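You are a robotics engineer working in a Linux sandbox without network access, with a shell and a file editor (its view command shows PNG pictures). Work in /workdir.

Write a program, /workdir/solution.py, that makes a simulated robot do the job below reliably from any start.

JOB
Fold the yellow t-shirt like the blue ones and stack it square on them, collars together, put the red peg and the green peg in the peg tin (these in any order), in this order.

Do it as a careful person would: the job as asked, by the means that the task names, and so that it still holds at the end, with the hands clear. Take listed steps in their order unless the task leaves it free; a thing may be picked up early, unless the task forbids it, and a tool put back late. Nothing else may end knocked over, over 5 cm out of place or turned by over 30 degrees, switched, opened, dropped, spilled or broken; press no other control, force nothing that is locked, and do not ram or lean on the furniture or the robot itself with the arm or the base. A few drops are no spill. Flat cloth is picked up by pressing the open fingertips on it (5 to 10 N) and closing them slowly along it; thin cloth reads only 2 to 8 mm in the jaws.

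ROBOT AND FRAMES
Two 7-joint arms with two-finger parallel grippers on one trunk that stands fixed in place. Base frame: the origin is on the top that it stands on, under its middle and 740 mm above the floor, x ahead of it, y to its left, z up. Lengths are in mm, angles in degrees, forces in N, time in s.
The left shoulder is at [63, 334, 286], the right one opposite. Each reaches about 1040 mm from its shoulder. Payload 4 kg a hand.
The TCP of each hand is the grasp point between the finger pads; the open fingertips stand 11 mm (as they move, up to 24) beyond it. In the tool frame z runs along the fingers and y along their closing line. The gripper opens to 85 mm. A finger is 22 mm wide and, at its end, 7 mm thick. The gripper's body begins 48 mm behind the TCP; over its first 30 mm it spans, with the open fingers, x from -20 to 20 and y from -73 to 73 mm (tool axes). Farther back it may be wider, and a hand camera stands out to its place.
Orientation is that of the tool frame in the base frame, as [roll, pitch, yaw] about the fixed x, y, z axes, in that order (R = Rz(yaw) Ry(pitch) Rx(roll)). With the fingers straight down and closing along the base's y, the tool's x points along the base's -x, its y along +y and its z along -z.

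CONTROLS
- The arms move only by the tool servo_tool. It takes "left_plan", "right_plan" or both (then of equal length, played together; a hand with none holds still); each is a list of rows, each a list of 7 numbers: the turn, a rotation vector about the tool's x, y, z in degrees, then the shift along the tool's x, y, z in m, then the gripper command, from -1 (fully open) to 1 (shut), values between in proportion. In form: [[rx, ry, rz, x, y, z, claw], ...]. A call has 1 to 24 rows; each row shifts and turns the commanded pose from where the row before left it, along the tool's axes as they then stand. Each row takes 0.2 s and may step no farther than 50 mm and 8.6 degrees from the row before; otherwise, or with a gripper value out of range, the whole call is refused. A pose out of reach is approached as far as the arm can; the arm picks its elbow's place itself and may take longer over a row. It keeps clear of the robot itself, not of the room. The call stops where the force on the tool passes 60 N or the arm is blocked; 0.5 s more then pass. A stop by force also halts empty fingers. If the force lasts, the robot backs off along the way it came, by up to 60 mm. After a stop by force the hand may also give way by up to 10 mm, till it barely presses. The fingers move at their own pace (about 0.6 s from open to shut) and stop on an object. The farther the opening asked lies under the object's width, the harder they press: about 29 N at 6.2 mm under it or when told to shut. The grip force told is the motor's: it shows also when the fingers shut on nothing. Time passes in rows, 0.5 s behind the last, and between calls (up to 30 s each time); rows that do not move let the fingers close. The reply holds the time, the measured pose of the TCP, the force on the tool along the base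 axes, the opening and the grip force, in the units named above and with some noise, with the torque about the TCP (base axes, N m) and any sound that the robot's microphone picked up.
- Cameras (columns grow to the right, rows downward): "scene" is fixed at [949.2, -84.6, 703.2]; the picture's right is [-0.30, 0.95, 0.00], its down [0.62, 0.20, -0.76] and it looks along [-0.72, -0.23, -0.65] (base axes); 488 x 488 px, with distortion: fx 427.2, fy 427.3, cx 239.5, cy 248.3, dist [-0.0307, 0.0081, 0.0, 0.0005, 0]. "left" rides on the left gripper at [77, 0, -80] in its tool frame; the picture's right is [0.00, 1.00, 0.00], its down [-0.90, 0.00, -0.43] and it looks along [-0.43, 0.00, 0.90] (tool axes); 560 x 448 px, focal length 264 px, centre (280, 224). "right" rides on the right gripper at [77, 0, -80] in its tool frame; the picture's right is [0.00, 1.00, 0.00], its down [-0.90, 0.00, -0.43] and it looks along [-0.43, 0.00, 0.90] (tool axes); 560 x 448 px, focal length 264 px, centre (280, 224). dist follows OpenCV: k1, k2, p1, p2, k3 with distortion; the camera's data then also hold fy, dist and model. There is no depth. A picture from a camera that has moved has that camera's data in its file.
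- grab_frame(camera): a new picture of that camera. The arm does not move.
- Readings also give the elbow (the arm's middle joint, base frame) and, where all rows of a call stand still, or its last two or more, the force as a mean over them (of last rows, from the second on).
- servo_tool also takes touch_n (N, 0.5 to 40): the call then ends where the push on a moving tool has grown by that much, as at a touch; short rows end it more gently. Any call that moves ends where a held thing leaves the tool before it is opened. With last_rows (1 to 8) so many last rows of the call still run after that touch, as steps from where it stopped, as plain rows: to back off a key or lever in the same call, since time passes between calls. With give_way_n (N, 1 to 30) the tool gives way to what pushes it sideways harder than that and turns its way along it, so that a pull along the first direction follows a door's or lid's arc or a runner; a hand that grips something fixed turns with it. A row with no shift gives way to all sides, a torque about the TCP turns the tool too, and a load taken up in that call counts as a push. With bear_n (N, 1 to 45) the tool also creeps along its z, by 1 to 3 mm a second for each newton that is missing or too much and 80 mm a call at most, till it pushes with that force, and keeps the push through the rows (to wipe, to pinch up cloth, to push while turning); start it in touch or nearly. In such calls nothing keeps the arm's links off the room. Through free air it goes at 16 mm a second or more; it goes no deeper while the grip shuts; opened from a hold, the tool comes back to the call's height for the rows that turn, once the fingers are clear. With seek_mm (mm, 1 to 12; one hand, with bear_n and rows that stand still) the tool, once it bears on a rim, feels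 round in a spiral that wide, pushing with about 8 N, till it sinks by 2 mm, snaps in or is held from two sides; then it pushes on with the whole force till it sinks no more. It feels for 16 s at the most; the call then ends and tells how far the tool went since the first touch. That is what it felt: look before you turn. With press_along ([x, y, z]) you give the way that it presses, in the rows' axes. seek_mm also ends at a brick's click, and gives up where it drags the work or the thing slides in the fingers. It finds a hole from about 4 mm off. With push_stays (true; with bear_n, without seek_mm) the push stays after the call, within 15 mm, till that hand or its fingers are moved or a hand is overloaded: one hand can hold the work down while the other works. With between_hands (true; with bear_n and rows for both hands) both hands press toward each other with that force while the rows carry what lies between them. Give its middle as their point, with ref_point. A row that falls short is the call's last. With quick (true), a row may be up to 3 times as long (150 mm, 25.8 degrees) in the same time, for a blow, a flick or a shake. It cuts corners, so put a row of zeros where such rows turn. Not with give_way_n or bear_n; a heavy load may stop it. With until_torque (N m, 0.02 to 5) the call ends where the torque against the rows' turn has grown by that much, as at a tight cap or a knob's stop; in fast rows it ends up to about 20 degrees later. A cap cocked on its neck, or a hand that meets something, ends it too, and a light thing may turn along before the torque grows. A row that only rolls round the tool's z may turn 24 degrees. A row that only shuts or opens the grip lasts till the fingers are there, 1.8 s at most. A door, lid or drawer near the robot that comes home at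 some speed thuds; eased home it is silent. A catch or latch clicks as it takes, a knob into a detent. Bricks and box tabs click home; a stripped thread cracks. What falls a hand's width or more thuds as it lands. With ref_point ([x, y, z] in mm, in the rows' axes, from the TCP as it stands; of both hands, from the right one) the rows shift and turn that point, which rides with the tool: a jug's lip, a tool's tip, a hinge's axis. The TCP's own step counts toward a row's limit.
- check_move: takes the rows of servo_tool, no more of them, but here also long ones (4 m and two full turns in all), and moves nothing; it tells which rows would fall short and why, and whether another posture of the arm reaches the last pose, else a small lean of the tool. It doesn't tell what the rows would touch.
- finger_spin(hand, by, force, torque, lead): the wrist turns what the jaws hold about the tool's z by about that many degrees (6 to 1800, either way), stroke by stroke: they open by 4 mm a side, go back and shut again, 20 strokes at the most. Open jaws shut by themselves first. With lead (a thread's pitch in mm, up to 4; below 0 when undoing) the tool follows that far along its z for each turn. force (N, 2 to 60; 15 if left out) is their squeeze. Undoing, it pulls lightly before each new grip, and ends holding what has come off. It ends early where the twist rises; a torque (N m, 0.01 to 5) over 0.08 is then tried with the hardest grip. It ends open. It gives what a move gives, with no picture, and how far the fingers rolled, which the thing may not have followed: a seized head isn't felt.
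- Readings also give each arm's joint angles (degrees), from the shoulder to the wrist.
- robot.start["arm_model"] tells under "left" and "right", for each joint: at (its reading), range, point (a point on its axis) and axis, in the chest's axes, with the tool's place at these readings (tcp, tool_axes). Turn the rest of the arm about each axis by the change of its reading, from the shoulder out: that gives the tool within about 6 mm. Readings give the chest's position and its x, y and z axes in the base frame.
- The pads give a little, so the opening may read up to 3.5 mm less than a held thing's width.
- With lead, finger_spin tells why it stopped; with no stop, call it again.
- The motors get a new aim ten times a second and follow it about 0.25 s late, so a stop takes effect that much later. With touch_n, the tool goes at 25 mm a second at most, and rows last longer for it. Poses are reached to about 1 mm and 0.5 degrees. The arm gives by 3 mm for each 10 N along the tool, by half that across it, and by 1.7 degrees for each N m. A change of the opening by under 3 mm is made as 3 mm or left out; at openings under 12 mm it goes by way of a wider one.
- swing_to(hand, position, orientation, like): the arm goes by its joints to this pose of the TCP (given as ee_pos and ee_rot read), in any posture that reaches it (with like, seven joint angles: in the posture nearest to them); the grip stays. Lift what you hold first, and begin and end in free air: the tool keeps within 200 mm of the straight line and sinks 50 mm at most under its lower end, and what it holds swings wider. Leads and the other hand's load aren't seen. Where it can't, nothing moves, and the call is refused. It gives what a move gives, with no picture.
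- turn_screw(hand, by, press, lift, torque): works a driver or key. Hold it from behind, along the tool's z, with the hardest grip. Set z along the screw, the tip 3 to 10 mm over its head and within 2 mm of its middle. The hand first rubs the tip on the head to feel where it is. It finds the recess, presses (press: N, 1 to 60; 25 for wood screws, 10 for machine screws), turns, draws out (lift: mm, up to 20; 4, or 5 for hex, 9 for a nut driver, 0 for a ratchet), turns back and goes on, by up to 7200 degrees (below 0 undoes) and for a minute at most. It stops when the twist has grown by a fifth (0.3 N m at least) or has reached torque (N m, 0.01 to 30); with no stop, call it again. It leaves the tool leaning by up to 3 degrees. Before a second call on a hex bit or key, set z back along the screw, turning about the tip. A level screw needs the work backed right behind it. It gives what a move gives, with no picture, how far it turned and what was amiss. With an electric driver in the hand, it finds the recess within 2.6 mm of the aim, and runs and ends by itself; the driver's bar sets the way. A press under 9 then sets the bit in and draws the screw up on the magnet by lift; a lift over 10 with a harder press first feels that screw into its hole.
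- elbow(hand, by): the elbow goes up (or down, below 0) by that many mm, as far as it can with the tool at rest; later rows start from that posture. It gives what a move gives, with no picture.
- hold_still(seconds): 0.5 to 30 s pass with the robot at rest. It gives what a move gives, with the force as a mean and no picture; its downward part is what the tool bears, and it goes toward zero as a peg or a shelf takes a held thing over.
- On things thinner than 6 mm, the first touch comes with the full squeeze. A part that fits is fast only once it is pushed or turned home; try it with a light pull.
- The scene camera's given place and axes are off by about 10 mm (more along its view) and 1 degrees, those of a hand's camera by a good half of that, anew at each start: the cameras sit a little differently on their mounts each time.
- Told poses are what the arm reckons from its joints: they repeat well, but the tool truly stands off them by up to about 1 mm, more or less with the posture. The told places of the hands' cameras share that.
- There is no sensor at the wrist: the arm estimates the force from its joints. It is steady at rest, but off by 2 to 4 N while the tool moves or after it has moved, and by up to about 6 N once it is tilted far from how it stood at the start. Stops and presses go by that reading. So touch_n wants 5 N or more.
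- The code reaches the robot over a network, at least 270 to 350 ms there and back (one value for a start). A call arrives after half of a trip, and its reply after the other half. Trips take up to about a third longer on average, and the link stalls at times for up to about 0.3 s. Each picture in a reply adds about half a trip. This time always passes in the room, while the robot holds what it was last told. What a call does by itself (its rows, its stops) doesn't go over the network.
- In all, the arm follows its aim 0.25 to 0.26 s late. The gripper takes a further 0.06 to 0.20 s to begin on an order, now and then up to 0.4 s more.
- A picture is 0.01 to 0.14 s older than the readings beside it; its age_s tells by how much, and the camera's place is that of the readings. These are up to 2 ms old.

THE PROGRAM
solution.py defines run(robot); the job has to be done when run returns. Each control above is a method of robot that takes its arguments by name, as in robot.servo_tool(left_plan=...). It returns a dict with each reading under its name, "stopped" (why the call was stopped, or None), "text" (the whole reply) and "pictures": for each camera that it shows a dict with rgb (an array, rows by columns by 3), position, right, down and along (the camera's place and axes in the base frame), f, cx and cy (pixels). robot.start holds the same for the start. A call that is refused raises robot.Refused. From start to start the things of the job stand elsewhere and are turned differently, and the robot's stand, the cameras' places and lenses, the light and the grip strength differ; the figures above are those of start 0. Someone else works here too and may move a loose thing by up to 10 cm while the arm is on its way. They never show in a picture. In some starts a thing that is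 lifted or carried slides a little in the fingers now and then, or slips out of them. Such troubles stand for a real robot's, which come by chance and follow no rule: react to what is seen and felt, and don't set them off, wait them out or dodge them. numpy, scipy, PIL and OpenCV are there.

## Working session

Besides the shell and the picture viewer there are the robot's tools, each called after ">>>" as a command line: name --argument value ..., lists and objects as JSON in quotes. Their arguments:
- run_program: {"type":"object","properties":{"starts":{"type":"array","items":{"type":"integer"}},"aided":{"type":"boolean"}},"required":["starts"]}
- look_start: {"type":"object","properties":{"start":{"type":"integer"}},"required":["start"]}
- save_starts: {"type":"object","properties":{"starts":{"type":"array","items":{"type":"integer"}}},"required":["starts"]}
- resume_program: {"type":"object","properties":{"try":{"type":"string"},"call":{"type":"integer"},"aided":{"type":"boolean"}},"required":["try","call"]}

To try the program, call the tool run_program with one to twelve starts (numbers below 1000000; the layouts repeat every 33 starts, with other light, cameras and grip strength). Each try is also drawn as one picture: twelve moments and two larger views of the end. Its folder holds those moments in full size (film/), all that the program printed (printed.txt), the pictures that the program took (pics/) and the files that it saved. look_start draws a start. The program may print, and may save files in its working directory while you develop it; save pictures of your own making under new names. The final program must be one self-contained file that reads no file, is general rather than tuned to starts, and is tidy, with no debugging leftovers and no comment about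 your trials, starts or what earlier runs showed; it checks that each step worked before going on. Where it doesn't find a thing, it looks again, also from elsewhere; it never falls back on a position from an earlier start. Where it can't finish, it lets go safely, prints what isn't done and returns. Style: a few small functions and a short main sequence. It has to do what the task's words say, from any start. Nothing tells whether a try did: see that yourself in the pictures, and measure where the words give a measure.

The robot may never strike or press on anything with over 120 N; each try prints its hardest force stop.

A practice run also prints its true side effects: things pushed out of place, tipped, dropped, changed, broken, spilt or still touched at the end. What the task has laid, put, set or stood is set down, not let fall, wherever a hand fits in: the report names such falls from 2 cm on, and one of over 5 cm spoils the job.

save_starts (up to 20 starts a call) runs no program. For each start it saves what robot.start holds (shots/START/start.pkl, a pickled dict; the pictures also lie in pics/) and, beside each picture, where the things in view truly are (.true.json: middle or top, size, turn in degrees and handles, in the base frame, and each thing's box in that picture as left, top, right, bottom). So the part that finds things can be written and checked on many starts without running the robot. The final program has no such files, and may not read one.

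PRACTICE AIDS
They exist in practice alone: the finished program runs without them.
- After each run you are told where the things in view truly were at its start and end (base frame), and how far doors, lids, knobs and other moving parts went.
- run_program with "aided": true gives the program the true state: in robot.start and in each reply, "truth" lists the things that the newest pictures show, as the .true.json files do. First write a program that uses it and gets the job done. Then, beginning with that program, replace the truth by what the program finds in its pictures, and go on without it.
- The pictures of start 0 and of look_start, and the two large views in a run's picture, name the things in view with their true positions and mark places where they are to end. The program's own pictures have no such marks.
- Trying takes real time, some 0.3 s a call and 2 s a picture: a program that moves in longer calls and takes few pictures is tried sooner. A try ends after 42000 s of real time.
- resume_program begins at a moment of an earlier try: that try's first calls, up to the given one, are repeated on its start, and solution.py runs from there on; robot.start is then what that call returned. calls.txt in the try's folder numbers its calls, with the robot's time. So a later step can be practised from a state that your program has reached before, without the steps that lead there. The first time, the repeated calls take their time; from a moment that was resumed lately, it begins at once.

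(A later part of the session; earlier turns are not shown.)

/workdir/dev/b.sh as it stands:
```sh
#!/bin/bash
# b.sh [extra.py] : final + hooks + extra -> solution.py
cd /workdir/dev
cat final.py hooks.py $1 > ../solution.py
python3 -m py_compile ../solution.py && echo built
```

>>> run_program --starts '[33,34,35,36,37,38,39,40,41,42,43,44]' --aided true

```text
start 33: the program ran to its end; ended at 122 s after 58 calls; force stops 0; side effects: none; picture: runs/012_start33/film.png
truly, at the start (base frame, mm): yellow t-shirt middle [289.0, -125.0, 2.0], its own corners (two of the hem, then the upper outer ends) [[532.0, -275.0, 2.0], [508.0, 57.0, 2.0], [157.0, 118.0, 3.0], [192.0, -385.0, 3.0]], the middle of its top edge [86.0, -140.0, 2.0], 100% lying open; red peg middle [462.0, -472.0, 8.0], turned 28.0 degrees; peg tin top [330.0, -475.0, 4.0], turned 90.0 degrees; green peg middle [480.0, -378.0, 8.0], turned -173.0 degrees; peg tin middle [330.0, -475.0, 20.0], turned 90.0 degrees; folded blue t-shirt middle [370.0, 232.0, 31.0], turned 92.0 degrees; folded blue t-shirt middle [372.0, 228.0, 10.0], turned 89.0 degrees
truly, at the end (base frame, mm): yellow t-shirt middle [289.0, -125.0, 2.0], its own corners (two of the hem, then the upper outer ends) [[532.0, -275.0, 2.0], [508.0, 57.0, 2.0], [157.0, 118.0, 3.0], [192.0, -385.0, 3.0]], the middle of its top edge [86.0, -140.0, 2.0], 100% lying open; red peg middle [328.0, -505.0, 12.0], turned -2.0 degrees; peg tin top [330.0, -478.0, 4.0], turned 90.0 degrees; green peg middle [326.0, -471.0, 12.0], turned -179.0 degrees; peg tin middle [330.0, -478.0, 20.0], turned 90.0 degrees; folded blue t-shirt middle [370.0, 232.0, 31.0], turned 92.0 degrees; folded blue t-shirt middle [372.0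, 228.0, 10.0], turned 89.0 degrees
Done

start 34: the program ran to its end; ended at 116 s after 56 calls; force stops 0; side effects: none; picture: runs/012_start34/film.png
truly, at the start (base frame, mm): yellow t-shirt middle [289.0, -125.0, 2.0], its own corners (two of the hem, then the upper outer ends) [[532.0, -275.0, 2.0], [508.0, 57.0, 2.0], [157.0, 118.0, 3.0], [192.0, -385.0, 3.0]], the middle of its top edge [86.0, -140.0, 2.0], 100% lying open; red peg middle [390.0, -378.0, 8.0], turned 159.0 degrees; peg tin top [330.0, -475.0, 4.0], turned 90.0 degrees; green peg middle [480.0, -509.0, 8.0], turned -26.0 degrees; peg tin middle [330.0, -475.0, 20.0], turned 90.0 degrees; folded blue t-shirt middle [359.0, 251.0, 31.0], turned 102.0 degrees; folded blue t-shirt middle [359.0, 242.0, 10.0], turned 99.0 degrees
truly, at the end (base frame, mm): yellow t-shirt middle [289.0, -125.0, 2.0], its own corners (two of the hem, then the upper outer ends) [[532.0, -275.0, 2.0], [508.0, 57.0, 2.0], [157.0, 118.0, 3.0], [192.0, -385.0, 3.0]], the middle of its top edge [86.0, -140.0, 2.0], 100% lying open; red peg middle [328.0, -505.0, 12.0], turned -177.0 degrees; peg tin top [330.0, -478.0, 4.0], turned 91.0 degrees; green peg middle [328.0, -472.0, 12.0], turned 1.0 degrees; peg tin middle [330.0, -478.0, 20.0], turned 91.0 degrees; folded blue t-shirt middle [359.0, 251.0, 31.0], turned 102.0 degrees; folded blue t-shirt middle [359.0, 242.0, 10.0], turned 99.0 degrees
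Done

start 35: the program ran to its end; ended at 120 s after 58 calls; force stops 0; side effects: none; picture: runs/012_start35/film.png
truly, at the start (base frame, mm): yellow t-shirt middle [289.0, -125.0, 2.0], its own corners (two of the hem, then the upper outer ends) [[532.0, -275.0, 2.0], [508.0, 57.0, 2.0], [157.0, 118.0, 3.0], [192.0, -385.0, 3.0]], the middle of its top edge [86.0, -140.0, 2.0], 100% lying open; red peg middle [440.0, -334.0, 8.0], turned -148.0 degrees; peg tin top [330.0, -475.0, 4.0], turned 90.0 degrees; green peg middle [459.0, -401.0, 8.0], turned -164.0 degrees; peg tin middle [330.0, -475.0, 20.0], turned 90.0 degrees
truly, at the end (base frame, mm): yellow t-shirt middle [289.0, -125.0, 2.0], its own corners (two of the hem, then the upper outer ends) [[532.0, -275.0, 2.0], [508.0, 57.0, 2.0], [157.0, 118.0, 3.0], [192.0, -385.0, 3.0]], the middle of its top edge [86.0, -140.0, 2.0], 100% lying open; red peg middle [328.0, -502.0, 12.0], turned -179.0 degrees; peg tin top [330.0, -476.0, 4.0], turned 90.0 degrees; green peg middle [326.0, -469.0, 12.0], turned 180.0 degrees; peg tin middle [330.0, -476.0, 20.0], turned 90.0 degrees; folded blue t-shirt middle [320.0, 260.0, 31.0], turned 87.0 degrees; folded blue t-shirt middle [322.0, 260.0, 10.0], turned 85.0 degrees
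Done

start 36: the program ran to its end; ended at 122 s after 58 calls; force stops 0; side effects: none; picture: runs/012_start36/film.png
truly, at the start (base frame, mm): yellow t-shirt middle [289.0, -125.0, 2.0], its own corners (two of the hem, then the upper outer ends) [[532.0, -275.0, 2.0], [508.0, 57.0, 2.0], [157.0, 118.0, 3.0], [192.0, -385.0, 3.0]], the middle of its top edge [86.0, -140.0, 2.0], 100% lying open; red peg middle [486.0, -494.0, 8.0], turned 56.0 degrees; peg tin top [330.0, -475.0, 4.0], turned 90.0 degrees; green peg middle [434.0, -349.0, 8.0], turned -172.0 degrees; peg tin middle [330.0, -475.0, 20.0], turned 90.0 degrees
truly, at the end (base frame, mm): yellow t-shirt middle [289.0, -125.0, 2.0], its own corners (two of the hem, then the upper outer ends) [[532.0, -275.0, 2.0], [508.0, 57.0, 2.0], [157.0, 118.0, 3.0], [192.0, -385.0, 3.0]], the middle of its top edge [86.0, -140.0, 2.0], 100% lying open; red peg middle [328.0, -502.0, 12.0], turned -1.0 degrees; peg tin top [330.0, -476.0, 4.0], turned 90.0 degrees; green peg middle [327.0, -469.0, 12.0], turned 179.0 degrees; peg tin middle [330.0, -476.0, 20.0], turned 90.0 degrees; dark tray middle [345.0, 500.0, 13.0], turned 90.0 degrees; folded blue t-shirt middle [346.0, 256.0, 31.0], turned 86.0 degrees; green cloth middle [341.0, 791.0, 24.0], its own corners [[347.0, 778.0, 3.0], [374.0, 885.0, 4.0], [377.0, 777.0, 22.0], [333.0, 666.0, 3.0]], 20% lying open; folded blue t-shirt middle [347.0, 257.0, 10.0], turned 83.0 degrees
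Done

start 37: the program ran to its end; ended at 145 s after 68 calls; force stops 0; side effects: none; picture: runs/012_start37/film.png
truly, at the start (base frame, mm): yellow t-shirt middle [289.0, -125.0, 2.0], its own corners (two of the hem, then the upper outer ends) [[532.0, -275.0, 2.0], [508.0, 57.0, 2.0], [157.0, 118.0, 3.0], [192.0, -385.0, 3.0]], the middle of its top edge [86.0, -140.0, 2.0], 100% lying open; red peg middle [434.0, -402.0, 8.0], turned 89.0 degrees; peg tin top [330.0, -475.0, 4.0], turned 90.0 degrees; green peg middle [528.0, -463.0, 8.0], turned 56.0 degrees; peg tin middle [330.0, -475.0, 20.0], turned 90.0 degrees
truly, at the end (base frame, mm): yellow t-shirt middle [289.0, -125.0, 2.0], its own corners (two of the hem, then the upper outer ends) [[532.0, -275.0, 2.0], [508.0, 57.0, 2.0], [157.0, 118.0, 3.0], [192.0, -385.0, 3.0]], the middle of its top edge [86.0, -140.0, 2.0], 100% lying open; red peg middle [326.0, -504.0, 12.0], turned -2.0 degrees; peg tin top [330.0, -477.0, 4.0], turned 90.0 degrees; green peg middle [327.0, -471.0, 12.0], turned 1.0 degrees; peg tin middle [330.0, -477.0, 20.0], turned 90.0 degrees; dark tray middle [345.0, 500.0, 13.0], turned 90.0 degrees; folded blue t-shirt middle [381.0, 244.0, 31.0], turned 75.0 degrees; green cloth middle [341.0, 791.0, 24.0], its own corners [[347.0, 778.0, 3.0], [374.0, 885.0, 4.0], [377.0, 777.0, 22.0], [333.0, 666.0, 3.0]], 20% lying open; folded blue t-shirt middle [382.0, 241.0, 10.0], turned 72.0 degrees
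Done

start 38: the program ran to its end; ended at 120 s after 58 calls; force stops 0; side effects: none; picture: runs/012_start38/film.png
truly, at the start (base frame, mm): yellow t-shirt middle [301.0, -146.0, 2.0], its own corners (two of the hem, then the upper outer ends) [[547.0, -290.0, 2.0], [516.0, 42.0, 2.0], [163.0, 95.0, 3.0], [211.0, -408.0, 3.0]], the middle of its top edge [99.0, -165.0, 2.0], 100% lying open; red peg middle [457.0, -383.0, 8.0], turned 108.0 degrees; peg tin top [330.0, -475.0, 4.0], turned 90.0 degrees; green peg middle [514.0, -483.0, 8.0], turned -97.0 degrees; peg tin middle [330.0, -475.0, 20.0], turned 90.0 degrees
truly, at the end (base frame, mm): yellow t-shirt middle [301.0, -146.0, 2.0], its own corners (two of the hem, then the upper outer ends) [[547.0, -290.0, 2.0], [516.0, 42.0, 2.0], [163.0, 95.0, 3.0], [211.0, -408.0, 3.0]], the middle of its top edge [99.0, -165.0, 2.0], 100% lying open; red peg middle [328.0, -503.0, 12.0], turned -178.0 degrees; peg tin top [330.0, -476.0, 4.0], turned 90.0 degrees; green peg middle [328.0, -469.0, 12.0], turned -180.0 degrees; peg tin middle [330.0, -476.0, 20.0], turned 90.0 degrees; folded blue t-shirt middle [262.0, 252.0, 31.0], turned 87.0 degrees; folded blue t-shirt middle [264.0, 251.0, 10.0], turned 85.0 degrees
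Done

start 39: the program ran to its end; ended at 121 s after 58 calls; force stops 0; side effects: none; picture: runs/012_start39/film.png
truly, at the start (base frame, mm): yellow t-shirt middle [289.0, -125.0, 2.0], its own corners (two of the hem, then the upper outer ends) [[532.0, -275.0, 2.0], [508.0, 57.0, 2.0], [157.0, 118.0, 3.0], [192.0, -385.0, 3.0]], the middle of its top edge [86.0, -140.0, 2.0], 100% lying open; red peg middle [501.0, -507.0, 8.0], turned -72.0 degrees; peg tin top [330.0, -475.0, 4.0], turned 90.0 degrees; green peg middle [472.0, -377.0, 8.0], turned -146.0 degrees; peg tin middle [330.0, -475.0, 20.0], turned 90.0 degrees; folded blue t-shirt middle [349.0, 222.0, 31.0], turned 89.0 degrees; folded blue t-shirt middle [351.0, 221.0, 10.0], turned 86.0 degrees
truly, at the end (base frame, mm): yellow t-shirt middle [289.0, -125.0, 2.0], its own corners (two of the hem, then the upper outer ends) [[532.0, -275.0, 2.0], [508.0, 57.0, 2.0], [157.0, 118.0, 3.0], [192.0, -385.0, 3.0]], the middle of its top edge [86.0, -140.0, 2.0], 100% lying open; red peg middle [328.0, -501.0, 12.0], turned 0.0 degrees; peg tin top [330.0, -476.0, 4.0], turned 90.0 degrees; green peg middle [327.0, -468.0, 12.0], turned 180.0 degrees; peg tin middle [330.0, -476.0, 20.0], turned 90.0 degrees; folded blue t-shirt middle [349.0, 222.0, 31.0], turned 89.0 degrees; folded blue t-shirt middle [351.0, 221.0, 10.0], turned 86.0 degrees
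Done

start 40: the program ran to its end; ended at 122 s after 58 calls; force stops 0; side effects: none; picture: runs/012_start40/film.png
truly, at the start (base frame, mm): yellow t-shirt middle [289.0, -125.0, 2.0], its own corners (two of the hem, then the upper outer ends) [[532.0, -275.0, 2.0], [508.0, 57.0, 2.0], [157.0, 118.0, 3.0], [192.0, -385.0, 3.0]], the middle of its top edge [86.0, -140.0, 2.0], 100% lying open; red peg middle [505.0, -482.0, 8.0], turned 39.0 degrees; peg tin top [330.0, -475.0, 4.0], turned 90.0 degrees; green peg middle [483.0, -336.0, 8.0], turned -166.0 degrees; peg tin middle [330.0, -475.0, 20.0], turned 90.0 degrees
truly, at the end (base frame, mm): yellow t-shirt middle [289.0, -125.0, 2.0], its own corners (two of the hem, then the upper outer ends) [[532.0, -275.0, 2.0], [508.0, 57.0, 2.0], [157.0, 118.0, 3.0], [192.0, -385.0, 3.0]], the middle of its top edge [86.0, -140.0, 2.0], 100% lying open; red peg middle [329.0, -505.0, 12.0], turned -1.0 degrees; peg tin top [330.0, -478.0, 4.0], turned 91.0 degrees; green peg middle [329.0, -472.0, 12.0], turned -178.0 degrees; peg tin middle [330.0, -478.0, 20.0], turned 91.0 degrees; folded blue t-shirt middle [367.0, 256.0, 31.0], turned 78.0 degrees; folded blue t-shirt middle [369.0, 256.0, 10.0], turned 76.0 degrees
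Done

start 41: the program ran to its end; ended at 141 s after 70 calls; force stops 0; side effects: none; picture: runs/012_start41/film.png
truly, at the start (base frame, mm): yellow t-shirt middle [289.0, -125.0, 2.0], its own corners (two of the hem, then the upper outer ends) [[532.0, -275.0, 2.0], [508.0, 57.0, 2.0], [157.0, 118.0, 3.0], [192.0, -385.0, 3.0]], the middle of its top edge [86.0, -140.0, 2.0], 100% lying open; red peg middle [496.0, -498.0, 8.0], turned -3.0 degrees; peg tin top [330.0, -475.0, 4.0], turned 90.0 degrees; green peg middle [498.0, -331.0, 8.0], turned 18.0 degrees; peg tin middle [330.0, -475.0, 20.0], turned 90.0 degrees; folded blue t-shirt middle [369.0, 239.0, 31.0], turned 84.0 degrees; folded blue t-shirt middle [370.0, 241.0, 10.0], turned 82.0 degrees
truly, at the end (base frame, mm): yellow t-shirt middle [289.0, -125.0, 2.0], its own corners (two of the hem, then the upper outer ends) [[532.0, -275.0, 2.0], [508.0, 57.0, 2.0], [157.0, 118.0, 3.0], [192.0, -385.0, 3.0]], the middle of its top edge [86.0, -140.0, 2.0], 100% lying open; red peg middle [326.0, -508.0, 12.0], turned -1.0 degrees; peg tin top [330.0, -481.0, 4.0], turned 91.0 degrees; green peg middle [326.0, -476.0, 12.0], turned 2.0 degrees; peg tin middle [330.0, -481.0, 20.0], turned 91.0 degrees; folded blue t-shirt middle [369.0, 239.0, 31.0], turned 84.0 degrees; folded blue t-shirt middle [370.0, 241.0, 10.0], turned 82.0 degrees
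Done

start 42: the program ran to its end; ended at 120 s after 58 calls; force stops 0; side effects: none; picture: runs/012_start42/film.png
truly, at the start (base frame, mm): yellow t-shirt middle [289.0, -125.0, 2.0], its own corners (two of the hem, then the upper outer ends) [[532.0, -275.0, 2.0], [508.0, 57.0, 2.0], [157.0, 118.0, 3.0], [192.0, -385.0, 3.0]], the middle of its top edge [86.0, -140.0, 2.0], 100% lying open; red peg middle [446.0, -514.0, 8.0], turned -62.0 degrees; peg tin top [330.0, -475.0, 4.0], turned 90.0 degrees; green peg middle [435.0, -340.0, 8.0], turned -164.0 degrees; peg tin middle [330.0, -475.0, 20.0], turned 90.0 degrees; folded blue t-shirt middle [318.0, 265.0, 31.0], turned 97.0 degrees; folded blue t-shirt middle [318.0, 257.0, 10.0], turned 94.0 degrees
truly, at the end (base frame, mm): yellow t-shirt middle [289.0, -125.0, 2.0], its own corners (two of the hem, then the upper outer ends) [[532.0, -275.0, 2.0], [508.0, 57.0, 2.0], [157.0, 118.0, 3.0], [192.0, -385.0, 3.0]], the middle of its top edge [86.0, -140.0, 2.0], 100% lying open; red peg middle [327.0, -504.0, 12.0], turned -2.0 degrees; peg tin top [330.0, -477.0, 4.0], turned 90.0 degrees; green peg middle [328.0, -471.0, 12.0], turned 179.0 degrees; peg tin middle [330.0, -477.0, 20.0], turned 90.0 degrees; dark tray middle [345.0, 500.0, 13.0], turned 90.0 degrees; folded blue t-shirt middle [318.0, 265.0, 31.0], turned 97.0 degrees; folded blue t-shirt middle [318.0, 257.0, 10.0], turned 94.0 degrees
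Done

start 43: the program ran to its end; ended at 115 s after 56 calls; force stops 0; side effects: none; picture: runs/012_start43/film.png
truly, at the start (base frame, mm): yellow t-shirt middle [289.0, -125.0, 2.0], its own corners (two of the hem, then the upper outer ends) [[532.0, -275.0, 2.0], [508.0, 57.0, 2.0], [157.0, 118.0, 3.0], [192.0, -385.0, 3.0]], the middle of its top edge [86.0, -140.0, 2.0], 100% lying open; red peg middle [477.0, -515.0, 8.0], turned -157.0 degrees; peg tin top [330.0, -475.0, 4.0], turned 90.0 degrees; green peg middle [376.0, -323.0, 8.0], turned -174.0 degrees; peg tin middle [330.0, -475.0, 20.0], turned 90.0 degrees; folded blue t-shirt middle [371.0, 251.0, 31.0], turned 92.0 degrees; folded blue t-shirt middle [373.0, 247.0, 10.0], turned 90.0 degrees
truly, at the end (base frame, mm): yellow t-shirt middle [289.0, -125.0, 2.0], its own corners (two of the hem, then the upper outer ends) [[532.0, -275.0, 2.0], [508.0, 57.0, 2.0], [157.0, 118.0, 3.0], [192.0, -385.0, 3.0]], the middle of its top edge [86.0, -140.0, 2.0], 100% lying open; red peg middle [327.0, -504.0, 12.0], turned -178.0 degrees; peg tin top [330.0, -477.0, 4.0], turned 90.0 degrees; green peg middle [327.0, -471.0, 12.0], turned 179.0 degrees; peg tin middle [330.0, -477.0, 20.0], turned 90.0 degrees; folded blue t-shirt middle [371.0, 251.0, 31.0], turned 92.0 degrees; folded blue t-shirt middle [373.0, 247.0, 10.0], turned 90.0 degrees
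Done

start 44: the program ran to its end; ended at 120 s after 56 calls; force stops 0; side effects: none; picture: runs/012_start44/film.png
truly, at the start (base frame, mm): yellow t-shirt middle [289.0, -125.0, 2.0], its own corners (two of the hem, then the upper outer ends) [[532.0, -275.0, 2.0], [508.0, 57.0, 2.0], [157.0, 118.0, 3.0], [192.0, -385.0, 3.0]], the middle of its top edge [86.0, -140.0, 2.0], 100% lying open; red peg middle [457.0, -505.0, 8.0], turned -72.0 degrees; peg tin top [330.0, -475.0, 4.0], turned 90.0 degrees; green peg middle [371.0, -344.0, 8.0], turned 169.0 degrees; peg tin middle [330.0, -475.0, 20.0], turned 90.0 degrees
truly, at the end (base frame, mm): yellow t-shirt middle [289.0, -125.0, 2.0], its own corners (two of the hem, then the upper outer ends) [[532.0, -275.0, 2.0], [508.0, 57.0, 2.0], [157.0, 118.0, 3.0], [192.0, -385.0, 3.0]], the middle of its top edge [86.0, -140.0, 2.0], 100% lying open; red peg middle [327.0, -504.0, 12.0], turned -2.0 degrees; peg tin top [330.0, -477.0, 4.0], turned 90.0 degrees; green peg middle [328.0, -472.0, 12.0], turned 179.0 degrees; peg tin middle [330.0, -477.0, 20.0], turned 90.0 degrees; dark tray middle [345.0, 500.0, 13.0], turned 90.0 degrees; folded blue t-shirt middle [322.0, 253.0, 31.0], turned 97.0 degrees; folded blue t-shirt middle [321.0, 246.0, 10.0], turned 94.0 degrees
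Done
```

```bash
cd /workdir && for s in 37 41; do echo == $s; cut -c1-230 runs/012_start$s/log.txt; done; grep -h "GO" runs/012_start*/log.txt | cut -c1-200 | head -50
```

```text
== 37
15/42 shot 1 right
19/54 shot 2 right
22/66 shot 3 right
26/77 shot 4 right
26/78 fit_mount ([-0.5  0.6 -0.7 -3.5  4.4 -8.9] 0.81)
32/94 shot 5 right
32/99 fit_rim F(330.8,-477.1,0.6)
38/117 shot 6 right
38/132 fit_rim F(330.8,-476.6,0.3)
38/132 peg_in red F(435.4,-399.5,89.6)
47/156 shot 7 right
47/156 peg_in red F(433.8,-403.9,89.8)
47/156 peg_in green None
47/156 make_room False
54/176 grip  | l [470.2 520.1 279.9  -0. ] Fz1.0 w85.2 | r [ 433.3 -403.7    5.1   89.4] Fz-0.4 w16.0
55/181 held | l [470.2 520.1 279.9  -0. ] Fz0.9 w85.2 | r [ 433.2 -403.1   52.4   89.4] Fz-2.3 w16.0
55/181 pick_peg red True
59/195 held | l [470.2 520.2 279.9  -0. ] Fz0.8 w85.2 | r [ 331.7 -476.9   51.2    0.5] Fz-1.4 w16.0
59/197 shot 8 right
59/198 fit_rim F(332.9,-476.9,-0.1)
59/198 held_ahead red 7.50
61/203 held | l [470.2 520.2 279.9  -0. ] Fz0.9 w85.2 | r [ 326.  -484.9   52.2   -0.2] Fz-2.1 w16.0
64/215 held | l [470.2 520.1 279.9  -0. ] Fz0.9 w85.2 | r [ 324.  -485.3    9.3   -0.2] Fz-1.8 w16.0
69/232 shot 9 right
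69/236 fit_rim F(331.0,-478.3,0.4)
69/236 peg_in red F(323.9,-487.9,0.2)
76/252 held | l [470.2 520.1 279.9  -0. ] Fz1.0 w85.2 | r [ 323.  -465.3   52.1    0.1] Fz-2.5 w0.0
79/260 held | l [470.2 520.1 279.9  -0. ] Fz0.9 w85.2 | r [ 324.8 -466.8    7.8    0.7] Fz-0.3 w0.0
81/265 held | l [470.2 520.1 279.9  -0. ] Fz0.9 w85.2 | r [ 324.2 -481.3    7.8    0.4] Fz-1.3 w0.0
82/269 held | l [470.2 520.1 279.9  -0. ] Fz0.9 w85.2 | r [ 323.7 -480.9   52.8    0.4] Fz-2.7 w0.0
83/272 held | l [470.3 520.1 279.9  -0. ] Fz0.9 w85.2 | r [ 323.6 -480.4  119.7    0.3] Fz-3.6 w0.0
85/278 shot 10 right
85/283 fit_rim F(330.8,-478.8,0.4)
85/283 peg_in green None
91/299 shot 11 right
91/299 peg_in green F(529.2,-462.3,56.8)
94/307 shot 12 right
94/307 peg_in green F(527.1,-464.8,56.8)
94/307 peg_in red None
94/307 make_room False
101/324 grip  | l [470.2 520.1 279.9  -0. ] Fz0.9 w85.2 | r [ 527.8 -464.9    5.2   56.9] Fz-2.9 w0.0
102/328 grip  | l [470.2 520.1 279.9  -0. ] Fz1.0 w85.2 | r [ 527.7 -465.     5.2   56.9] Fz-2.9 w36.0
104/331 pick_peg green False
108/342 shot 13 right
108/347 fit_rim F(330.7,-478.7,0.4)
108/347 peg_in green None
114/365 shot 14 right
114/365 peg_in green F(460.5,-459.7,55.8)
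118/372 shot 15 right
118/372 peg_in green F(459.8,-461.6,55.8)
118/372 peg_in red None
118/372 make_room False
124/388 grip  | l [470.2 520.1 279.9  -0. ] Fz0.9 w85.2 | r [ 460.1 -461.4    5.1   55.7] Fz-3.0 w16.0
126/392 held | l [470.2 520.1 279.9  -0. ] Fz0.8 w85.2 | r [ 460.1 -461.7   52.4   55.8] Fz-0.9 w16.0
126/392 pick_peg green True
128/400 held | l [470.3 520.  279.9  -0. ] Fz1.0 w85.2 | r [ 330.5 -478.6   52.7    0.2] Fz-3.4 w16.0
128/402 shot 16 right
128/403 fit_rim F(333.0,-478.8,0.2)
128/403 held_ahead green 7.77
130/407 held | l [470.2 520.1 279.9  -0. ] Fz1.0 w85.2 | r [ 325.1 -471.2   52.2    0.4] Fz-2.4 w16.0
133/419 GO False stopped in row 11 (right hand): the force on the tool changed by as much as was asked; the [] {'right': array([ 0.2,  0.2,  0.2,  0.2,  0.1, -0.2])}
133/419 held | l [470.2 520.1 279.9  -0. ] Fz1.0 w85.2 | r [ 325.4 -470.7    9.2    0.4] Fz0.2 w16.0
139/435 shot 17 right
139/439 fit_rim F(330.8,-479.2,0.7)
139/439 peg_in green F(324.9,-471.6,1.1)
144/450 shot 18 right
144/454 fit_rim F(330.5,-479.1,0.8)
144/454 peg_in red F(323.3,-505.6,-1.6)
== 41
14/38 shot 1 right
18/50 shot 2 right
22/60 shot 3 right
25/73 shot 4 right
25/74 fit_mount ([-0.1 -0.3 -0.5 -0.4 -4.8 -8.1] 0.88)
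30/88 shot 5 right
30/94 fit_rim F(329.2,-477.3,0.6)
37/112 shot 6 right
37/122 fit_rim F(329.7,-477.2,0.5)
37/122 peg_in red None
45/143 shot 7 right
45/143 peg_in red F(494.6,-498.4,-2.0)
47/150 shot 8 right
47/150 peg_in red F(493.2,-498.7,-2.0)
47/150 peg_in green None
47/150 make_room False
54/169 grip  | l [470.1 520.  279.9  -0. ] Fz-0.5 w85.1 | r [ 493.3 -499.     5.    -2. ] Fz-2.0 w0.0
55/173 grip  | l [470.1 520.  279.9  -0. ] Fz-0.4 w85.1 | r [ 493.3 -499.     5.    -2. ] Fz-2.1 w36.0
56/177 pick_peg red False
60/187 shot 9 right
60/192 fit_rim F(329.8,-477.1,0.4)
60/192 peg_in red None
66/208 shot 10 right
66/208 peg_in red F(481.3,-439.9,-2.6)
69/216 shot 11 right
69/216 peg_in red F(480.0,-441.5,-2.3)
69/216 peg_in green None
69/216 make_room False
76/236 grip  | l [470.1 520.  279.9  -0. ] Fz-0.3 w85.1 | r [ 480.2 -441.5    5.9   -2.4] Fz1.4 w16.0
77/240 held | l [470.1 520.  279.8  -0. ] Fz-0.3 w85.1 | r [ 479.7 -441.3   50.8   -2.4] Fz-0.4 w16.0
77/240 pick_peg red True
79/247 held | l [470.1 520.  279.8  -0. ] Fz-0.3 w85.1 | r [ 330.3 -477.    51.4    0.2] Fz-1.0 w16.0
79/249 shot 12 right
79/250 fit_rim F(331.2,-477.1,-0.1)
79/250 held_ahead red 8.21
81/253 held | l [470.1 520.1 279.8  -0. ] Fz-0.3 w85.1 | r [ 323.  -485.4   52.3    0.2] Fz-0.9 w16.0
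84/261 held | l [470.1 520.  279.9  -0. ] Fz-0.4 w85.1 | r [ 323.1 -485.6    9.9   -0.3] Fz2.4 w16.0
89/276 shot 13 right
89/282 fit_rim F(329.7,-479.9,0.7)
89/282 peg_in red F(320.5,-490.6,0.9)
96/294 held | l [470.1 520.  279.9  -0. ] Fz-0.2 w85.1 | r [ 320.2 -468.3   51.7    0.7] Fz-0.4 w0.0
99/303 held | l [470.1 520.  279.9  -0. ] Fz-0.2 w85.1 | r [ 320.2 -468.5    8.2    0.7] Fz-0.7 w0.0
101/309 held | l [470.1 520.  279.9  -0. ] Fz-0.3 w85.1 | r [ 320.9 -483.3    8.     0.6] Fz-1.1 w0.0
102/313 held | l [470.1 520.  279.9  -0. ] Fz-0.2 w85.1 | r [ 321.  -483.    51.9    0.6] Fz-0.5 w0.0
104/318 held | l [470.1 520.  279.9  -0. ] Fz-0.2 w85.1 | r [ 320.3 -483.4  120.1    0.6] Fz-0.8 w0.0
105/323 shot 14 right
105/328 fit_rim F(329.6,-480.0,0.7)
105/328 peg_in green None
112/342 shot 15 right
112/342 peg_in green F(495.8,-329.2,19.0)
114/349 shot 16 right
114/349 peg_in green F(494.6,-332.5,18.9)
114/349 peg_in red None
114/349 make_room False
121/366 grip  | l [470.1 520.  279.9  -0. ] Fz-0.2 w85.1 | r [ 494.4 -332.4    4.8   18.8] Fz0.1 w16.0
122/372 held | l [470.1 520.  279.8  -0. ] Fz-0.2 w85.1 | r [ 494.6 -332.8   52.3   18.8] Fz0.1 w16.0
122/372 pick_peg green True
124/385 held | l [470.1 520.  279.8  -0. ] Fz-0.2 w85.1 | r [ 329.7 -479.3   50.9    0.5] Fz-0.9 w16.0
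124/388 shot 17 right
124/388 fit_rim F(333.1,-480.5,1.0)
124/388 held_ahead green 9.36
126/394 held | l [470.1 520.  279.9  -0. ] Fz-0.3 w85.1 | r [ 324.2 -472.8   52.6    1.1] Fz-0.9 w16.0
129/405 held | l [470.1 520.  279.9  -0. ] Fz-0.3 w85.1 | r [ 322.6 -473.4    8.7    1.1] Fz2.2 w16.0
134/420 shot 18 right
134/425 fit_rim F(329.3,-483.3,1.9)
134/425 peg_in green F(321.4,-477.2,2.6)
141/442 shot 19 right
141/446 fit_rim F(329.2,-483.1,1.7)
141/446 peg_in red F(321.7,-509.7,-0.7)
109/337 GO False stopped in row 11 (right hand): the force on the tool changed by as much as was asked; the [] {'right': array([ 0. ,  0.4,  0.4,  0. , -0. ,  0. ])}
133/419 GO False stopped in row 11 (right hand): the force on the tool changed by as much as was asked; the [] {'right': array([ 0.2,  0.2,  0.2,  0.2,  0.1, -0.2])}
109/348 GO False stopped in row 11 (right hand): the force on the tool changed by as much as was asked; the [] {'right': array([ 0.7, -0.5,  0.3, -0.1, -0.2,  0.3])}
104/334 GO False stopped in row 11 (right hand): the force on the tool changed by as much as was asked; the [] {'right': array([ 0.6, -0.3,  0.6, -0.2,  0.2,  0.1])}
```

```bash
cd /workdir && dev/b.sh
```

```text
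built
```

>>> run_program --starts '[0,1,4,5,9,12,13,15,16,17,18,19]' --aided true

```text
start 0: the program ran to its end; ended at 242 s after 104 calls; force stops 0; side effects: none; picture: runs/013_start0/film.png
truly, at the start (base frame, mm): yellow t-shirt middle [289.0, -125.0, 2.0], its own corners (two of the hem, then the upper outer ends) [[532.0, -275.0, 2.0], [508.0, 57.0, 2.0], [157.0, 118.0, 3.0], [192.0, -385.0, 3.0]], the middle of its top edge [86.0, -140.0, 2.0], 100% lying open; red peg middle [462.0, -472.0, 8.0], turned 28.0 degrees; peg tin top [330.0, -475.0, 4.0], turned 90.0 degrees; green peg middle [480.0, -378.0, 8.0], turned -173.0 degrees; peg tin middle [330.0, -475.0, 20.0], turned 90.0 degrees
truly, at the end (base frame, mm): yellow t-shirt middle [376.0, 233.0, 54.0], its own corners (two of the hem, then the upper outer ends) [[281.0, 182.0, 46.0], [275.0, 261.0, 50.0], [330.0, 228.0, 47.0], [329.0, 284.0, 56.0]], the middle of its top edge [262.0, 238.0, 44.0], 28% lying open; red peg middle [328.0, -502.0, 12.0], turned -1.0 degrees; peg tin top [330.0, -475.0, 4.0], turned 90.0 degrees; green peg middle [327.0, -468.0, 12.0], turned -180.0 degrees; peg tin middle [330.0, -475.0, 20.0], turned 90.0 degrees; folded blue t-shirt middle [370.0, 232.0, 31.0], turned 92.0 degrees; folded blue t-shirt middle [372.0, 228.0, 10.0], turned 89.0 degrees
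Done: the yellow t-shirt is folded and stacked, and both pegs are in the tin.

start 1: the program ran to its end; ended at 241 s after 102 calls; force stops 0; side effects: none; picture: runs/013_start1/film.png
truly, at the start (base frame, mm): yellow t-shirt middle [289.0, -125.0, 2.0], its own corners (two of the hem, then the upper outer ends) [[532.0, -275.0, 2.0], [508.0, 57.0, 2.0], [157.0, 118.0, 3.0], [192.0, -385.0, 3.0]], the middle of its top edge [86.0, -140.0, 2.0], 100% lying open; red peg middle [390.0, -378.0, 8.0], turned 159.0 degrees; peg tin top [330.0, -475.0, 4.0], turned 90.0 degrees; green peg middle [480.0, -509.0, 8.0], turned -26.0 degrees; peg tin middle [330.0, -475.0, 20.0], turned 90.0 degrees; folded blue t-shirt middle [359.0, 251.0, 31.0], turned 102.0 degrees
truly, at the end (base frame, mm): yellow t-shirt middle [365.0, 255.0, 55.0], its own corners (two of the hem, then the upper outer ends) [[275.0, 201.0, 51.0], [263.0, 258.0, 47.0], [316.0, 204.0, 59.0], [316.0, 292.0, 58.0]], the middle of its top edge [256.0, 239.0, 44.0], 27% lying open; red peg middle [327.0, -506.0, 12.0], turned -177.0 degrees; peg tin top [330.0, -479.0, 4.0], turned 91.0 degrees; green peg middle [327.0, -474.0, 12.0], turned 2.0 degrees; peg tin middle [330.0, -479.0, 20.0], turned 91.0 degrees; folded blue t-shirt middle [359.0, 251.0, 31.0], turned 102.0 degrees; folded blue t-shirt middle [359.0, 242.0, 10.0], turned 99.0 degrees
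Done: the yellow t-shirt is folded and stacked, and both pegs are in the tin.

start 4: the program ran to its end; ended at 269 s after 104 calls; force stops 0; side effects: none; picture: runs/013_start4/film.png
truly, at the start (base frame, mm): yellow t-shirt middle [289.0, -125.0, 2.0], its own corners (two of the hem, then the upper outer ends) [[532.0, -275.0, 2.0], [508.0, 57.0, 2.0], [157.0, 118.0, 3.0], [192.0, -385.0, 3.0]], the middle of its top edge [86.0, -140.0, 2.0], 100% lying open; red peg middle [434.0, -402.0, 8.0], turned 89.0 degrees; peg tin top [330.0, -475.0, 4.0], turned 90.0 degrees; green peg middle [528.0, -463.0, 8.0], turned 56.0 degrees; peg tin middle [330.0, -475.0, 20.0], turned 90.0 degrees; folded blue t-shirt middle [381.0, 244.0, 31.0], turned 75.0 degrees; folded blue t-shirt middle [382.0, 241.0, 10.0], turned 72.0 degrees
truly, at the end (base frame, mm): yellow t-shirt middle [386.0, 243.0, 55.0], its own corners (two of the hem, then the upper outer ends) [[289.0, 231.0, 51.0], [300.0, 333.0, 48.0], [346.0, 236.0, 53.0], [343.0, 302.0, 61.0]], the middle of its top edge [282.0, 282.0, 43.0], 28% lying open; red peg middle [327.0, -501.0, 12.0], turned -2.0 degrees; peg tin top [330.0, -474.0, 4.0], turned 90.0 degrees; green peg middle [327.0, -466.0, 12.0], turned 0.0 degrees; peg tin middle [330.0, -474.0, 20.0], turned 90.0 degrees; dark tray middle [345.0, 500.0, 13.0], turned 90.0 degrees; folded blue t-shirt middle [381.0, 244.0, 31.0], turned 75.0 degrees; folded blue t-shirt middle [382.0, 241.0, 10.0], turned 72.0 degrees
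Done: the yellow t-shirt is folded and stacked, and both pegs are in the tin.

start 5: the program ran to its end; ended at 257 s after 105 calls; force stops 0; side effects: none; picture: runs/013_start5/film.png
truly, at the start (base frame, mm): yellow t-shirt middle [301.0, -146.0, 2.0], its own corners (two of the hem, then the upper outer ends) [[547.0, -290.0, 2.0], [516.0, 42.0, 2.0], [163.0, 95.0, 3.0], [211.0, -408.0, 3.0]], the middle of its top edge [99.0, -165.0, 2.0], 100% lying open; red peg middle [457.0, -383.0, 8.0], turned 108.0 degrees; peg tin top [330.0, -475.0, 4.0], turned 90.0 degrees; green peg middle [514.0, -483.0, 8.0], turned -97.0 degrees; peg tin middle [330.0, -475.0, 20.0], turned 90.0 degrees; folded blue t-shirt middle [262.0, 252.0, 31.0], turned 87.0 degrees; folded blue t-shirt middle [264.0, 251.0, 10.0], turned 85.0 degrees
truly, at the end (base frame, mm): yellow t-shirt middle [267.0, 250.0, 54.0], its own corners (two of the hem, then the upper outer ends) [[160.0, 196.0, 48.0], [167.0, 317.0, 46.0], [229.0, 261.0, 52.0], [227.0, 299.0, 67.0]], the middle of its top edge [159.0, 267.0, 43.0], 29% lying open; red peg middle [328.0, -502.0, 12.0], turned -178.0 degrees; peg tin top [330.0, -476.0, 4.0], turned 90.0 degrees; green peg middle [327.0, -468.0, 12.0], turned 180.0 degrees; peg tin middle [330.0, -476.0, 20.0], turned 90.0 degrees; dark tray middle [345.0, 500.0, 13.0], turned 90.0 degrees; folded blue t-shirt middle [263.0, 252.0, 31.0], turned 87.0 degrees; folded blue t-shirt middle [264.0, 251.0, 10.0], turned 85.0 degrees
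Done: the yellow t-shirt is folded and stacked, and both pegs are in the tin.

start 9: the program ran to its end; ended at 249 s after 104 calls; force stops 0; side effects: none; picture: runs/013_start9/film.png
truly, at the start (base frame, mm): yellow t-shirt middle [289.0, -125.0, 2.0], its own corners (two of the hem, then the upper outer ends) [[532.0, -275.0, 2.0], [508.0, 57.0, 2.0], [157.0, 118.0, 3.0], [192.0, -385.0, 3.0]], the middle of its top edge [86.0, -140.0, 2.0], 100% lying open; red peg middle [446.0, -514.0, 8.0], turned -62.0 degrees; peg tin top [330.0, -475.0, 4.0], turned 90.0 degrees; green peg middle [435.0, -340.0, 8.0], turned -164.0 degrees; peg tin middle [330.0, -475.0, 20.0], turned 90.0 degrees
truly, at the end (base frame, mm): yellow t-shirt middle [325.0, 258.0, 54.0], its own corners (two of the hem, then the upper outer ends) [[234.0, 205.0, 51.0], [218.0, 272.0, 50.0], [279.0, 256.0, 47.0], [259.0, 285.0, 60.0]], the middle of its top edge [215.0, 252.0, 48.0], 27% lying open; red peg middle [327.0, -503.0, 12.0], turned -2.0 degrees; peg tin top [330.0, -476.0, 4.0], turned 90.0 degrees; green peg middle [328.0, -469.0, 12.0], turned 180.0 degrees; peg tin middle [330.0, -476.0, 20.0], turned 90.0 degrees; dark tray middle [345.0, 500.0, 13.0], turned 90.0 degrees; folded blue t-shirt middle [318.0, 265.0, 31.0], turned 97.0 degrees; green cloth middle [341.0, 791.0, 24.0], its own corners [[347.0, 778.0, 3.0], [374.0, 885.0, 4.0], [377.0, 777.0, 22.0], [333.0, 666.0, 3.0]], 20% lying open; folded blue t-shirt middle [318.0, 257.0, 10.0], turned 94.0 degrees
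Done: the yellow t-shirt is folded and stacked, and both pegs are in the tin.

start 12: the program ran to its end; ended at 266 s after 109 calls; force stops 0; side effects: none; picture: runs/013_start12/film.png
truly, at the start (base frame, mm): yellow t-shirt middle [289.0, -125.0, 2.0], its own corners (two of the hem, then the upper outer ends) [[532.0, -275.0, 2.0], [508.0, 57.0, 2.0], [157.0, 118.0, 3.0], [192.0, -385.0, 3.0]], the middle of its top edge [86.0, -140.0, 2.0], 100% lying open; red peg middle [490.0, -487.0, 8.0], turned 180.0 degrees; peg tin top [330.0, -475.0, 4.0], turned 90.0 degrees; green peg middle [463.0, -415.0, 8.0], turned -42.0 degrees; peg tin middle [330.0, -475.0, 20.0], turned 90.0 degrees; folded blue t-shirt middle [376.0, 254.0, 31.0], turned 86.0 degrees; folded blue t-shirt middle [378.0, 255.0, 10.0], turned 83.0 degrees
truly, at the end (base frame, mm): yellow t-shirt middle [383.0, 254.0, 54.0], its own corners (two of the hem, then the upper outer ends) [[279.0, 204.0, 46.0], [296.0, 287.0, 51.0], [331.0, 227.0, 50.0], [317.0, 284.0, 59.0]], the middle of its top edge [275.0, 281.0, 43.0], 29% lying open; red peg middle [327.0, -501.0, 12.0], turned -178.0 degrees; peg tin top [330.0, -475.0, 4.0], turned 90.0 degrees; green peg middle [327.0, -468.0, 12.0], turned 1.0 degrees; peg tin middle [330.0, -475.0, 20.0], turned 90.0 degrees; dark tray middle [345.0, 500.0, 13.0], turned 90.0 degrees; folded blue t-shirt middle [376.0, 254.0, 31.0], turned 86.0 degrees; folded blue t-shirt middle [378.0, 255.0, 10.0], turned 83.0 degrees
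Done: the yellow t-shirt is folded and stacked, and both pegs are in the tin.

start 13: the program ran to its end; ended at 281 s after 117 calls; force stops 0; side effects: none; picture: runs/013_start13/film.png
truly, at the start (base frame, mm): yellow t-shirt middle [289.0, -125.0, 2.0], its own corners (two of the hem, then the upper outer ends) [[532.0, -275.0, 2.0], [508.0, 57.0, 2.0], [157.0, 118.0, 3.0], [192.0, -385.0, 3.0]], the middle of its top edge [86.0, -140.0, 2.0], 100% lying open; red peg middle [508.0, -496.0, 8.0], turned -128.0 degrees; peg tin top [330.0, -475.0, 4.0], turned 90.0 degrees; green peg middle [490.0, -300.0, 8.0], turned 175.0 degrees; peg tin middle [330.0, -475.0, 20.0], turned 90.0 degrees; folded blue t-shirt middle [402.0, 252.0, 31.0], turned 97.0 degrees; folded blue t-shirt middle [402.0, 245.0, 10.0], turned 94.0 degrees
truly, at the end (base frame, mm): yellow t-shirt middle [407.0, 255.0, 54.0], its own corners (two of the hem, then the upper outer ends) [[322.0, 190.0, 47.0], [296.0, 298.0, 52.0], [361.0, 227.0, 46.0], [350.0, 289.0, 65.0]], the middle of its top edge [294.0, 257.0, 43.0], 28% lying open; red peg middle [327.0, -504.0, 12.0], turned -178.0 degrees; peg tin top [330.0, -477.0, 4.0], turned 90.0 degrees; green peg middle [328.0, -470.0, 12.0], turned 179.0 degrees; peg tin middle [330.0, -477.0, 20.0], turned 90.0 degrees; folded blue t-shirt middle [402.0, 252.0, 31.0], turned 97.0 degrees; folded blue t-shirt middle [402.0, 245.0, 10.0], turned 94.0 degrees
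Done: the yellow t-shirt is folded and stacked, and both pegs are in the tin.

start 15: the program ran to its end; ended at 239 s after 102 calls; force stops 0; side effects: none; picture: runs/013_start15/film.png
truly, at the start (base frame, mm): yellow t-shirt middle [289.0, -125.0, 2.0], its own corners (two of the hem, then the upper outer ends) [[532.0, -275.0, 2.0], [508.0, 57.0, 2.0], [157.0, 118.0, 3.0], [192.0, -385.0, 3.0]], the middle of its top edge [86.0, -140.0, 2.0], 100% lying open; red peg middle [468.0, -477.0, 8.0], turned -5.0 degrees; peg tin top [330.0, -475.0, 4.0], turned 90.0 degrees; green peg middle [376.0, -406.0, 8.0], turned 174.0 degrees; peg tin middle [330.0, -475.0, 20.0], turned 90.0 degrees
truly, at the end (base frame, mm): yellow t-shirt middle [332.0, 233.0, 54.0], its own corners (two of the hem, then the upper outer ends) [[224.0, 194.0, 55.0], [231.0, 273.0, 51.0], [290.0, 234.0, 47.0], [288.0, 289.0, 55.0]], the middle of its top edge [222.0, 261.0, 49.0], 28% lying open; red peg middle [327.0, -500.0, 12.0], turned 0.0 degrees; peg tin top [330.0, -475.0, 4.0], turned 90.0 degrees; green peg middle [327.0, -467.0, 12.0], turned -180.0 degrees; peg tin middle [330.0, -475.0, 20.0], turned 90.0 degrees; folded blue t-shirt middle [324.0, 240.0, 31.0], turned 82.0 degrees; folded blue t-shirt middle [326.0, 242.0, 10.0], turned 80.0 degrees
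Done: the yellow t-shirt is folded and stacked, and both pegs are in the tin.

start 16: the program ran to its end; ended at 255 s after 102 calls; force stops 0; side effects: none; picture: runs/013_start16/film.png
truly, at the start (base frame, mm): yellow t-shirt middle [289.0, -125.0, 2.0], its own corners (two of the hem, then the upper outer ends) [[532.0, -275.0, 2.0], [508.0, 57.0, 2.0], [157.0, 118.0, 3.0], [192.0, -385.0, 3.0]], the middle of its top edge [86.0, -140.0, 2.0], 100% lying open; red peg middle [426.0, -388.0, 8.0], turned 81.0 degrees; peg tin top [330.0, -475.0, 4.0], turned 90.0 degrees; green peg middle [459.0, -497.0, 8.0], turned -18.0 degrees; peg tin middle [330.0, -475.0, 20.0], turned 90.0 degrees; folded blue t-shirt middle [353.0, 247.0, 31.0], turned 96.0 degrees; folded blue t-shirt middle [353.0, 240.0, 10.0], turned 94.0 degrees
truly, at the end (base frame, mm): yellow t-shirt middle [361.0, 247.0, 53.0], its own corners (two of the hem, then the upper outer ends) [[277.0, 189.0, 54.0], [247.0, 298.0, 49.0], [305.0, 213.0, 47.0], [300.0, 279.0, 53.0]], the middle of its top edge [248.0, 245.0, 44.0], 29% lying open; red peg middle [327.0, -501.0, 12.0], turned 0.0 degrees; peg tin top [330.0, -475.0, 4.0], turned 90.0 degrees; green peg middle [326.0, -467.0, 12.0], turned -1.0 degrees; peg tin middle [330.0, -475.0, 20.0], turned 90.0 degrees; folded blue t-shirt middle [353.0, 247.0, 31.0], turned 96.0 degrees; folded blue t-shirt middle [353.0, 240.0, 10.0], turned 94.0 degrees
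Done: the yellow t-shirt is folded and stacked, and both pegs are in the tin.

start 17: the program ran to its end; ended at 273 s after 116 calls; force stops 0; side effects: none; picture: runs/013_start17/film.png
truly, at the start (base frame, mm): yellow t-shirt middle [289.0, -125.0, 2.0], its own corners (two of the hem, then the upper outer ends) [[532.0, -275.0, 2.0], [508.0, 57.0, 2.0], [157.0, 118.0, 3.0], [192.0, -385.0, 3.0]], the middle of its top edge [86.0, -140.0, 2.0], 100% lying open; red peg middle [474.0, -348.0, 8.0], turned 122.0 degrees; peg tin top [330.0, -475.0, 4.0], turned 90.0 degrees; green peg middle [444.0, -507.0, 8.0], turned 114.0 degrees; peg tin middle [330.0, -475.0, 20.0], turned 90.0 degrees; folded blue t-shirt middle [391.0, 247.0, 31.0], turned 89.0 degrees; folded blue t-shirt middle [393.0, 245.0, 10.0], turned 86.0 degrees
truly, at the end (base frame, mm): yellow t-shirt middle [396.0, 246.0, 54.0], its own corners (two of the hem, then the upper outer ends) [[301.0, 213.0, 54.0], [298.0, 274.0, 49.0], [343.0, 252.0, 47.0], [348.0, 296.0, 57.0]], the middle of its top edge [285.0, 260.0, 43.0], 28% lying open; red peg middle [330.0, -500.0, 12.0], turned -178.0 degrees; peg tin top [330.0, -475.0, 4.0], turned 90.0 degrees; green peg middle [328.0, -466.0, 12.0], turned -179.0 degrees; peg tin middle [330.0, -475.0, 20.0], turned 90.0 degrees; folded blue t-shirt middle [391.0, 247.0, 31.0], turned 89.0 degrees; folded blue t-shirt middle [393.0, 245.0, 10.0], turned 86.0 degrees
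Done: the yellow t-shirt is folded and stacked, and both pegs are in the tin.

start 18: the program ran to its end; ended at 248 s after 105 calls; force stops 0; side effects: none; picture: runs/013_start18/film.png
truly, at the start (base frame, mm): yellow t-shirt middle [289.0, -125.0, 2.0], its own corners (two of the hem, then the upper outer ends) [[532.0, -275.0, 2.0], [508.0, 57.0, 2.0], [157.0, 118.0, 3.0], [192.0, -385.0, 3.0]], the middle of its top edge [86.0, -140.0, 2.0], 100% lying open; red peg middle [469.0, -531.0, 8.0], turned 178.0 degrees; peg tin top [330.0, -475.0, 4.0], turned 90.0 degrees; green peg middle [465.0, -406.0, 8.0], turned 168.0 degrees; peg tin middle [330.0, -475.0, 20.0], turned 90.0 degrees; folded blue t-shirt middle [344.0, 235.0, 31.0], turned 93.0 degrees; folded blue t-shirt middle [345.0, 230.0, 10.0], turned 90.0 degrees
truly, at the end (base frame, mm): yellow t-shirt middle [349.0, 234.0, 55.0], its own corners (two of the hem, then the upper outer ends) [[251.0, 179.0, 46.0], [246.0, 276.0, 46.0], [306.0, 225.0, 54.0], [307.0, 289.0, 59.0]], the middle of its top edge [241.0, 233.0, 43.0], 27% lying open; red peg middle [327.0, -501.0, 12.0], turned -179.0 degrees; peg tin top [330.0, -476.0, 4.0], turned 90.0 degrees; green peg middle [327.0, -468.0, 12.0], turned 179.0 degrees; peg tin middle [330.0, -476.0, 20.0], turned 90.0 degrees; dark tray middle [345.0, 500.0, 13.0], turned 90.0 degrees; folded blue t-shirt middle [344.0, 235.0, 31.0], turned 93.0 degrees; folded blue t-shirt middle [345.0, 230.0, 10.0], turned 90.0 degrees
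Done: the yellow t-shirt is folded and stacked, and both pegs are in the tin.

start 19: the program ran to its end; ended at 250 s after 105 calls; force stops 0; side effects: none; picture: runs/013_start19/film.png
truly, at the start (base frame, mm): yellow t-shirt middle [289.0, -125.0, 2.0], its own corners (two of the hem, then the upper outer ends) [[532.0, -275.0, 2.0], [508.0, 57.0, 2.0], [157.0, 118.0, 3.0], [192.0, -385.0, 3.0]], the middle of its top edge [86.0, -140.0, 2.0], 100% lying open; red peg middle [496.0, -500.0, 8.0], turned 100.0 degrees; peg tin top [330.0, -475.0, 4.0], turned 90.0 degrees; green peg middle [446.0, -356.0, 8.0], turned 175.0 degrees; peg tin middle [330.0, -475.0, 20.0], turned 90.0 degrees; folded blue t-shirt middle [366.0, 258.0, 31.0], turned 96.0 degrees; folded blue t-shirt middle [366.0, 251.0, 10.0], turned 93.0 degrees
truly, at the end (base frame, mm): yellow t-shirt middle [371.0, 260.0, 54.0], its own corners (two of the hem, then the upper outer ends) [[275.0, 190.0, 50.0], [258.0, 308.0, 47.0], [329.0, 229.0, 46.0], [320.0, 296.0, 53.0]], the middle of its top edge [259.0, 260.0, 44.0], 28% lying open; red peg middle [328.0, -503.0, 12.0], turned -179.0 degrees; peg tin top [330.0, -476.0, 4.0], turned 90.0 degrees; green peg middle [327.0, -470.0, 12.0], turned 180.0 degrees; peg tin middle [330.0, -476.0, 20.0], turned 90.0 degrees; folded blue t-shirt middle [366.0, 258.0, 31.0], turned 96.0 degrees; folded blue t-shirt middle [366.0, 251.0, 10.0], turned 93.0 degrees
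The yellow t-shirt is on the pile, but its size or an edge is off by more than 25 mm.
Done: the yellow t-shirt is folded and stacked, and both pegs are in the tin.
```

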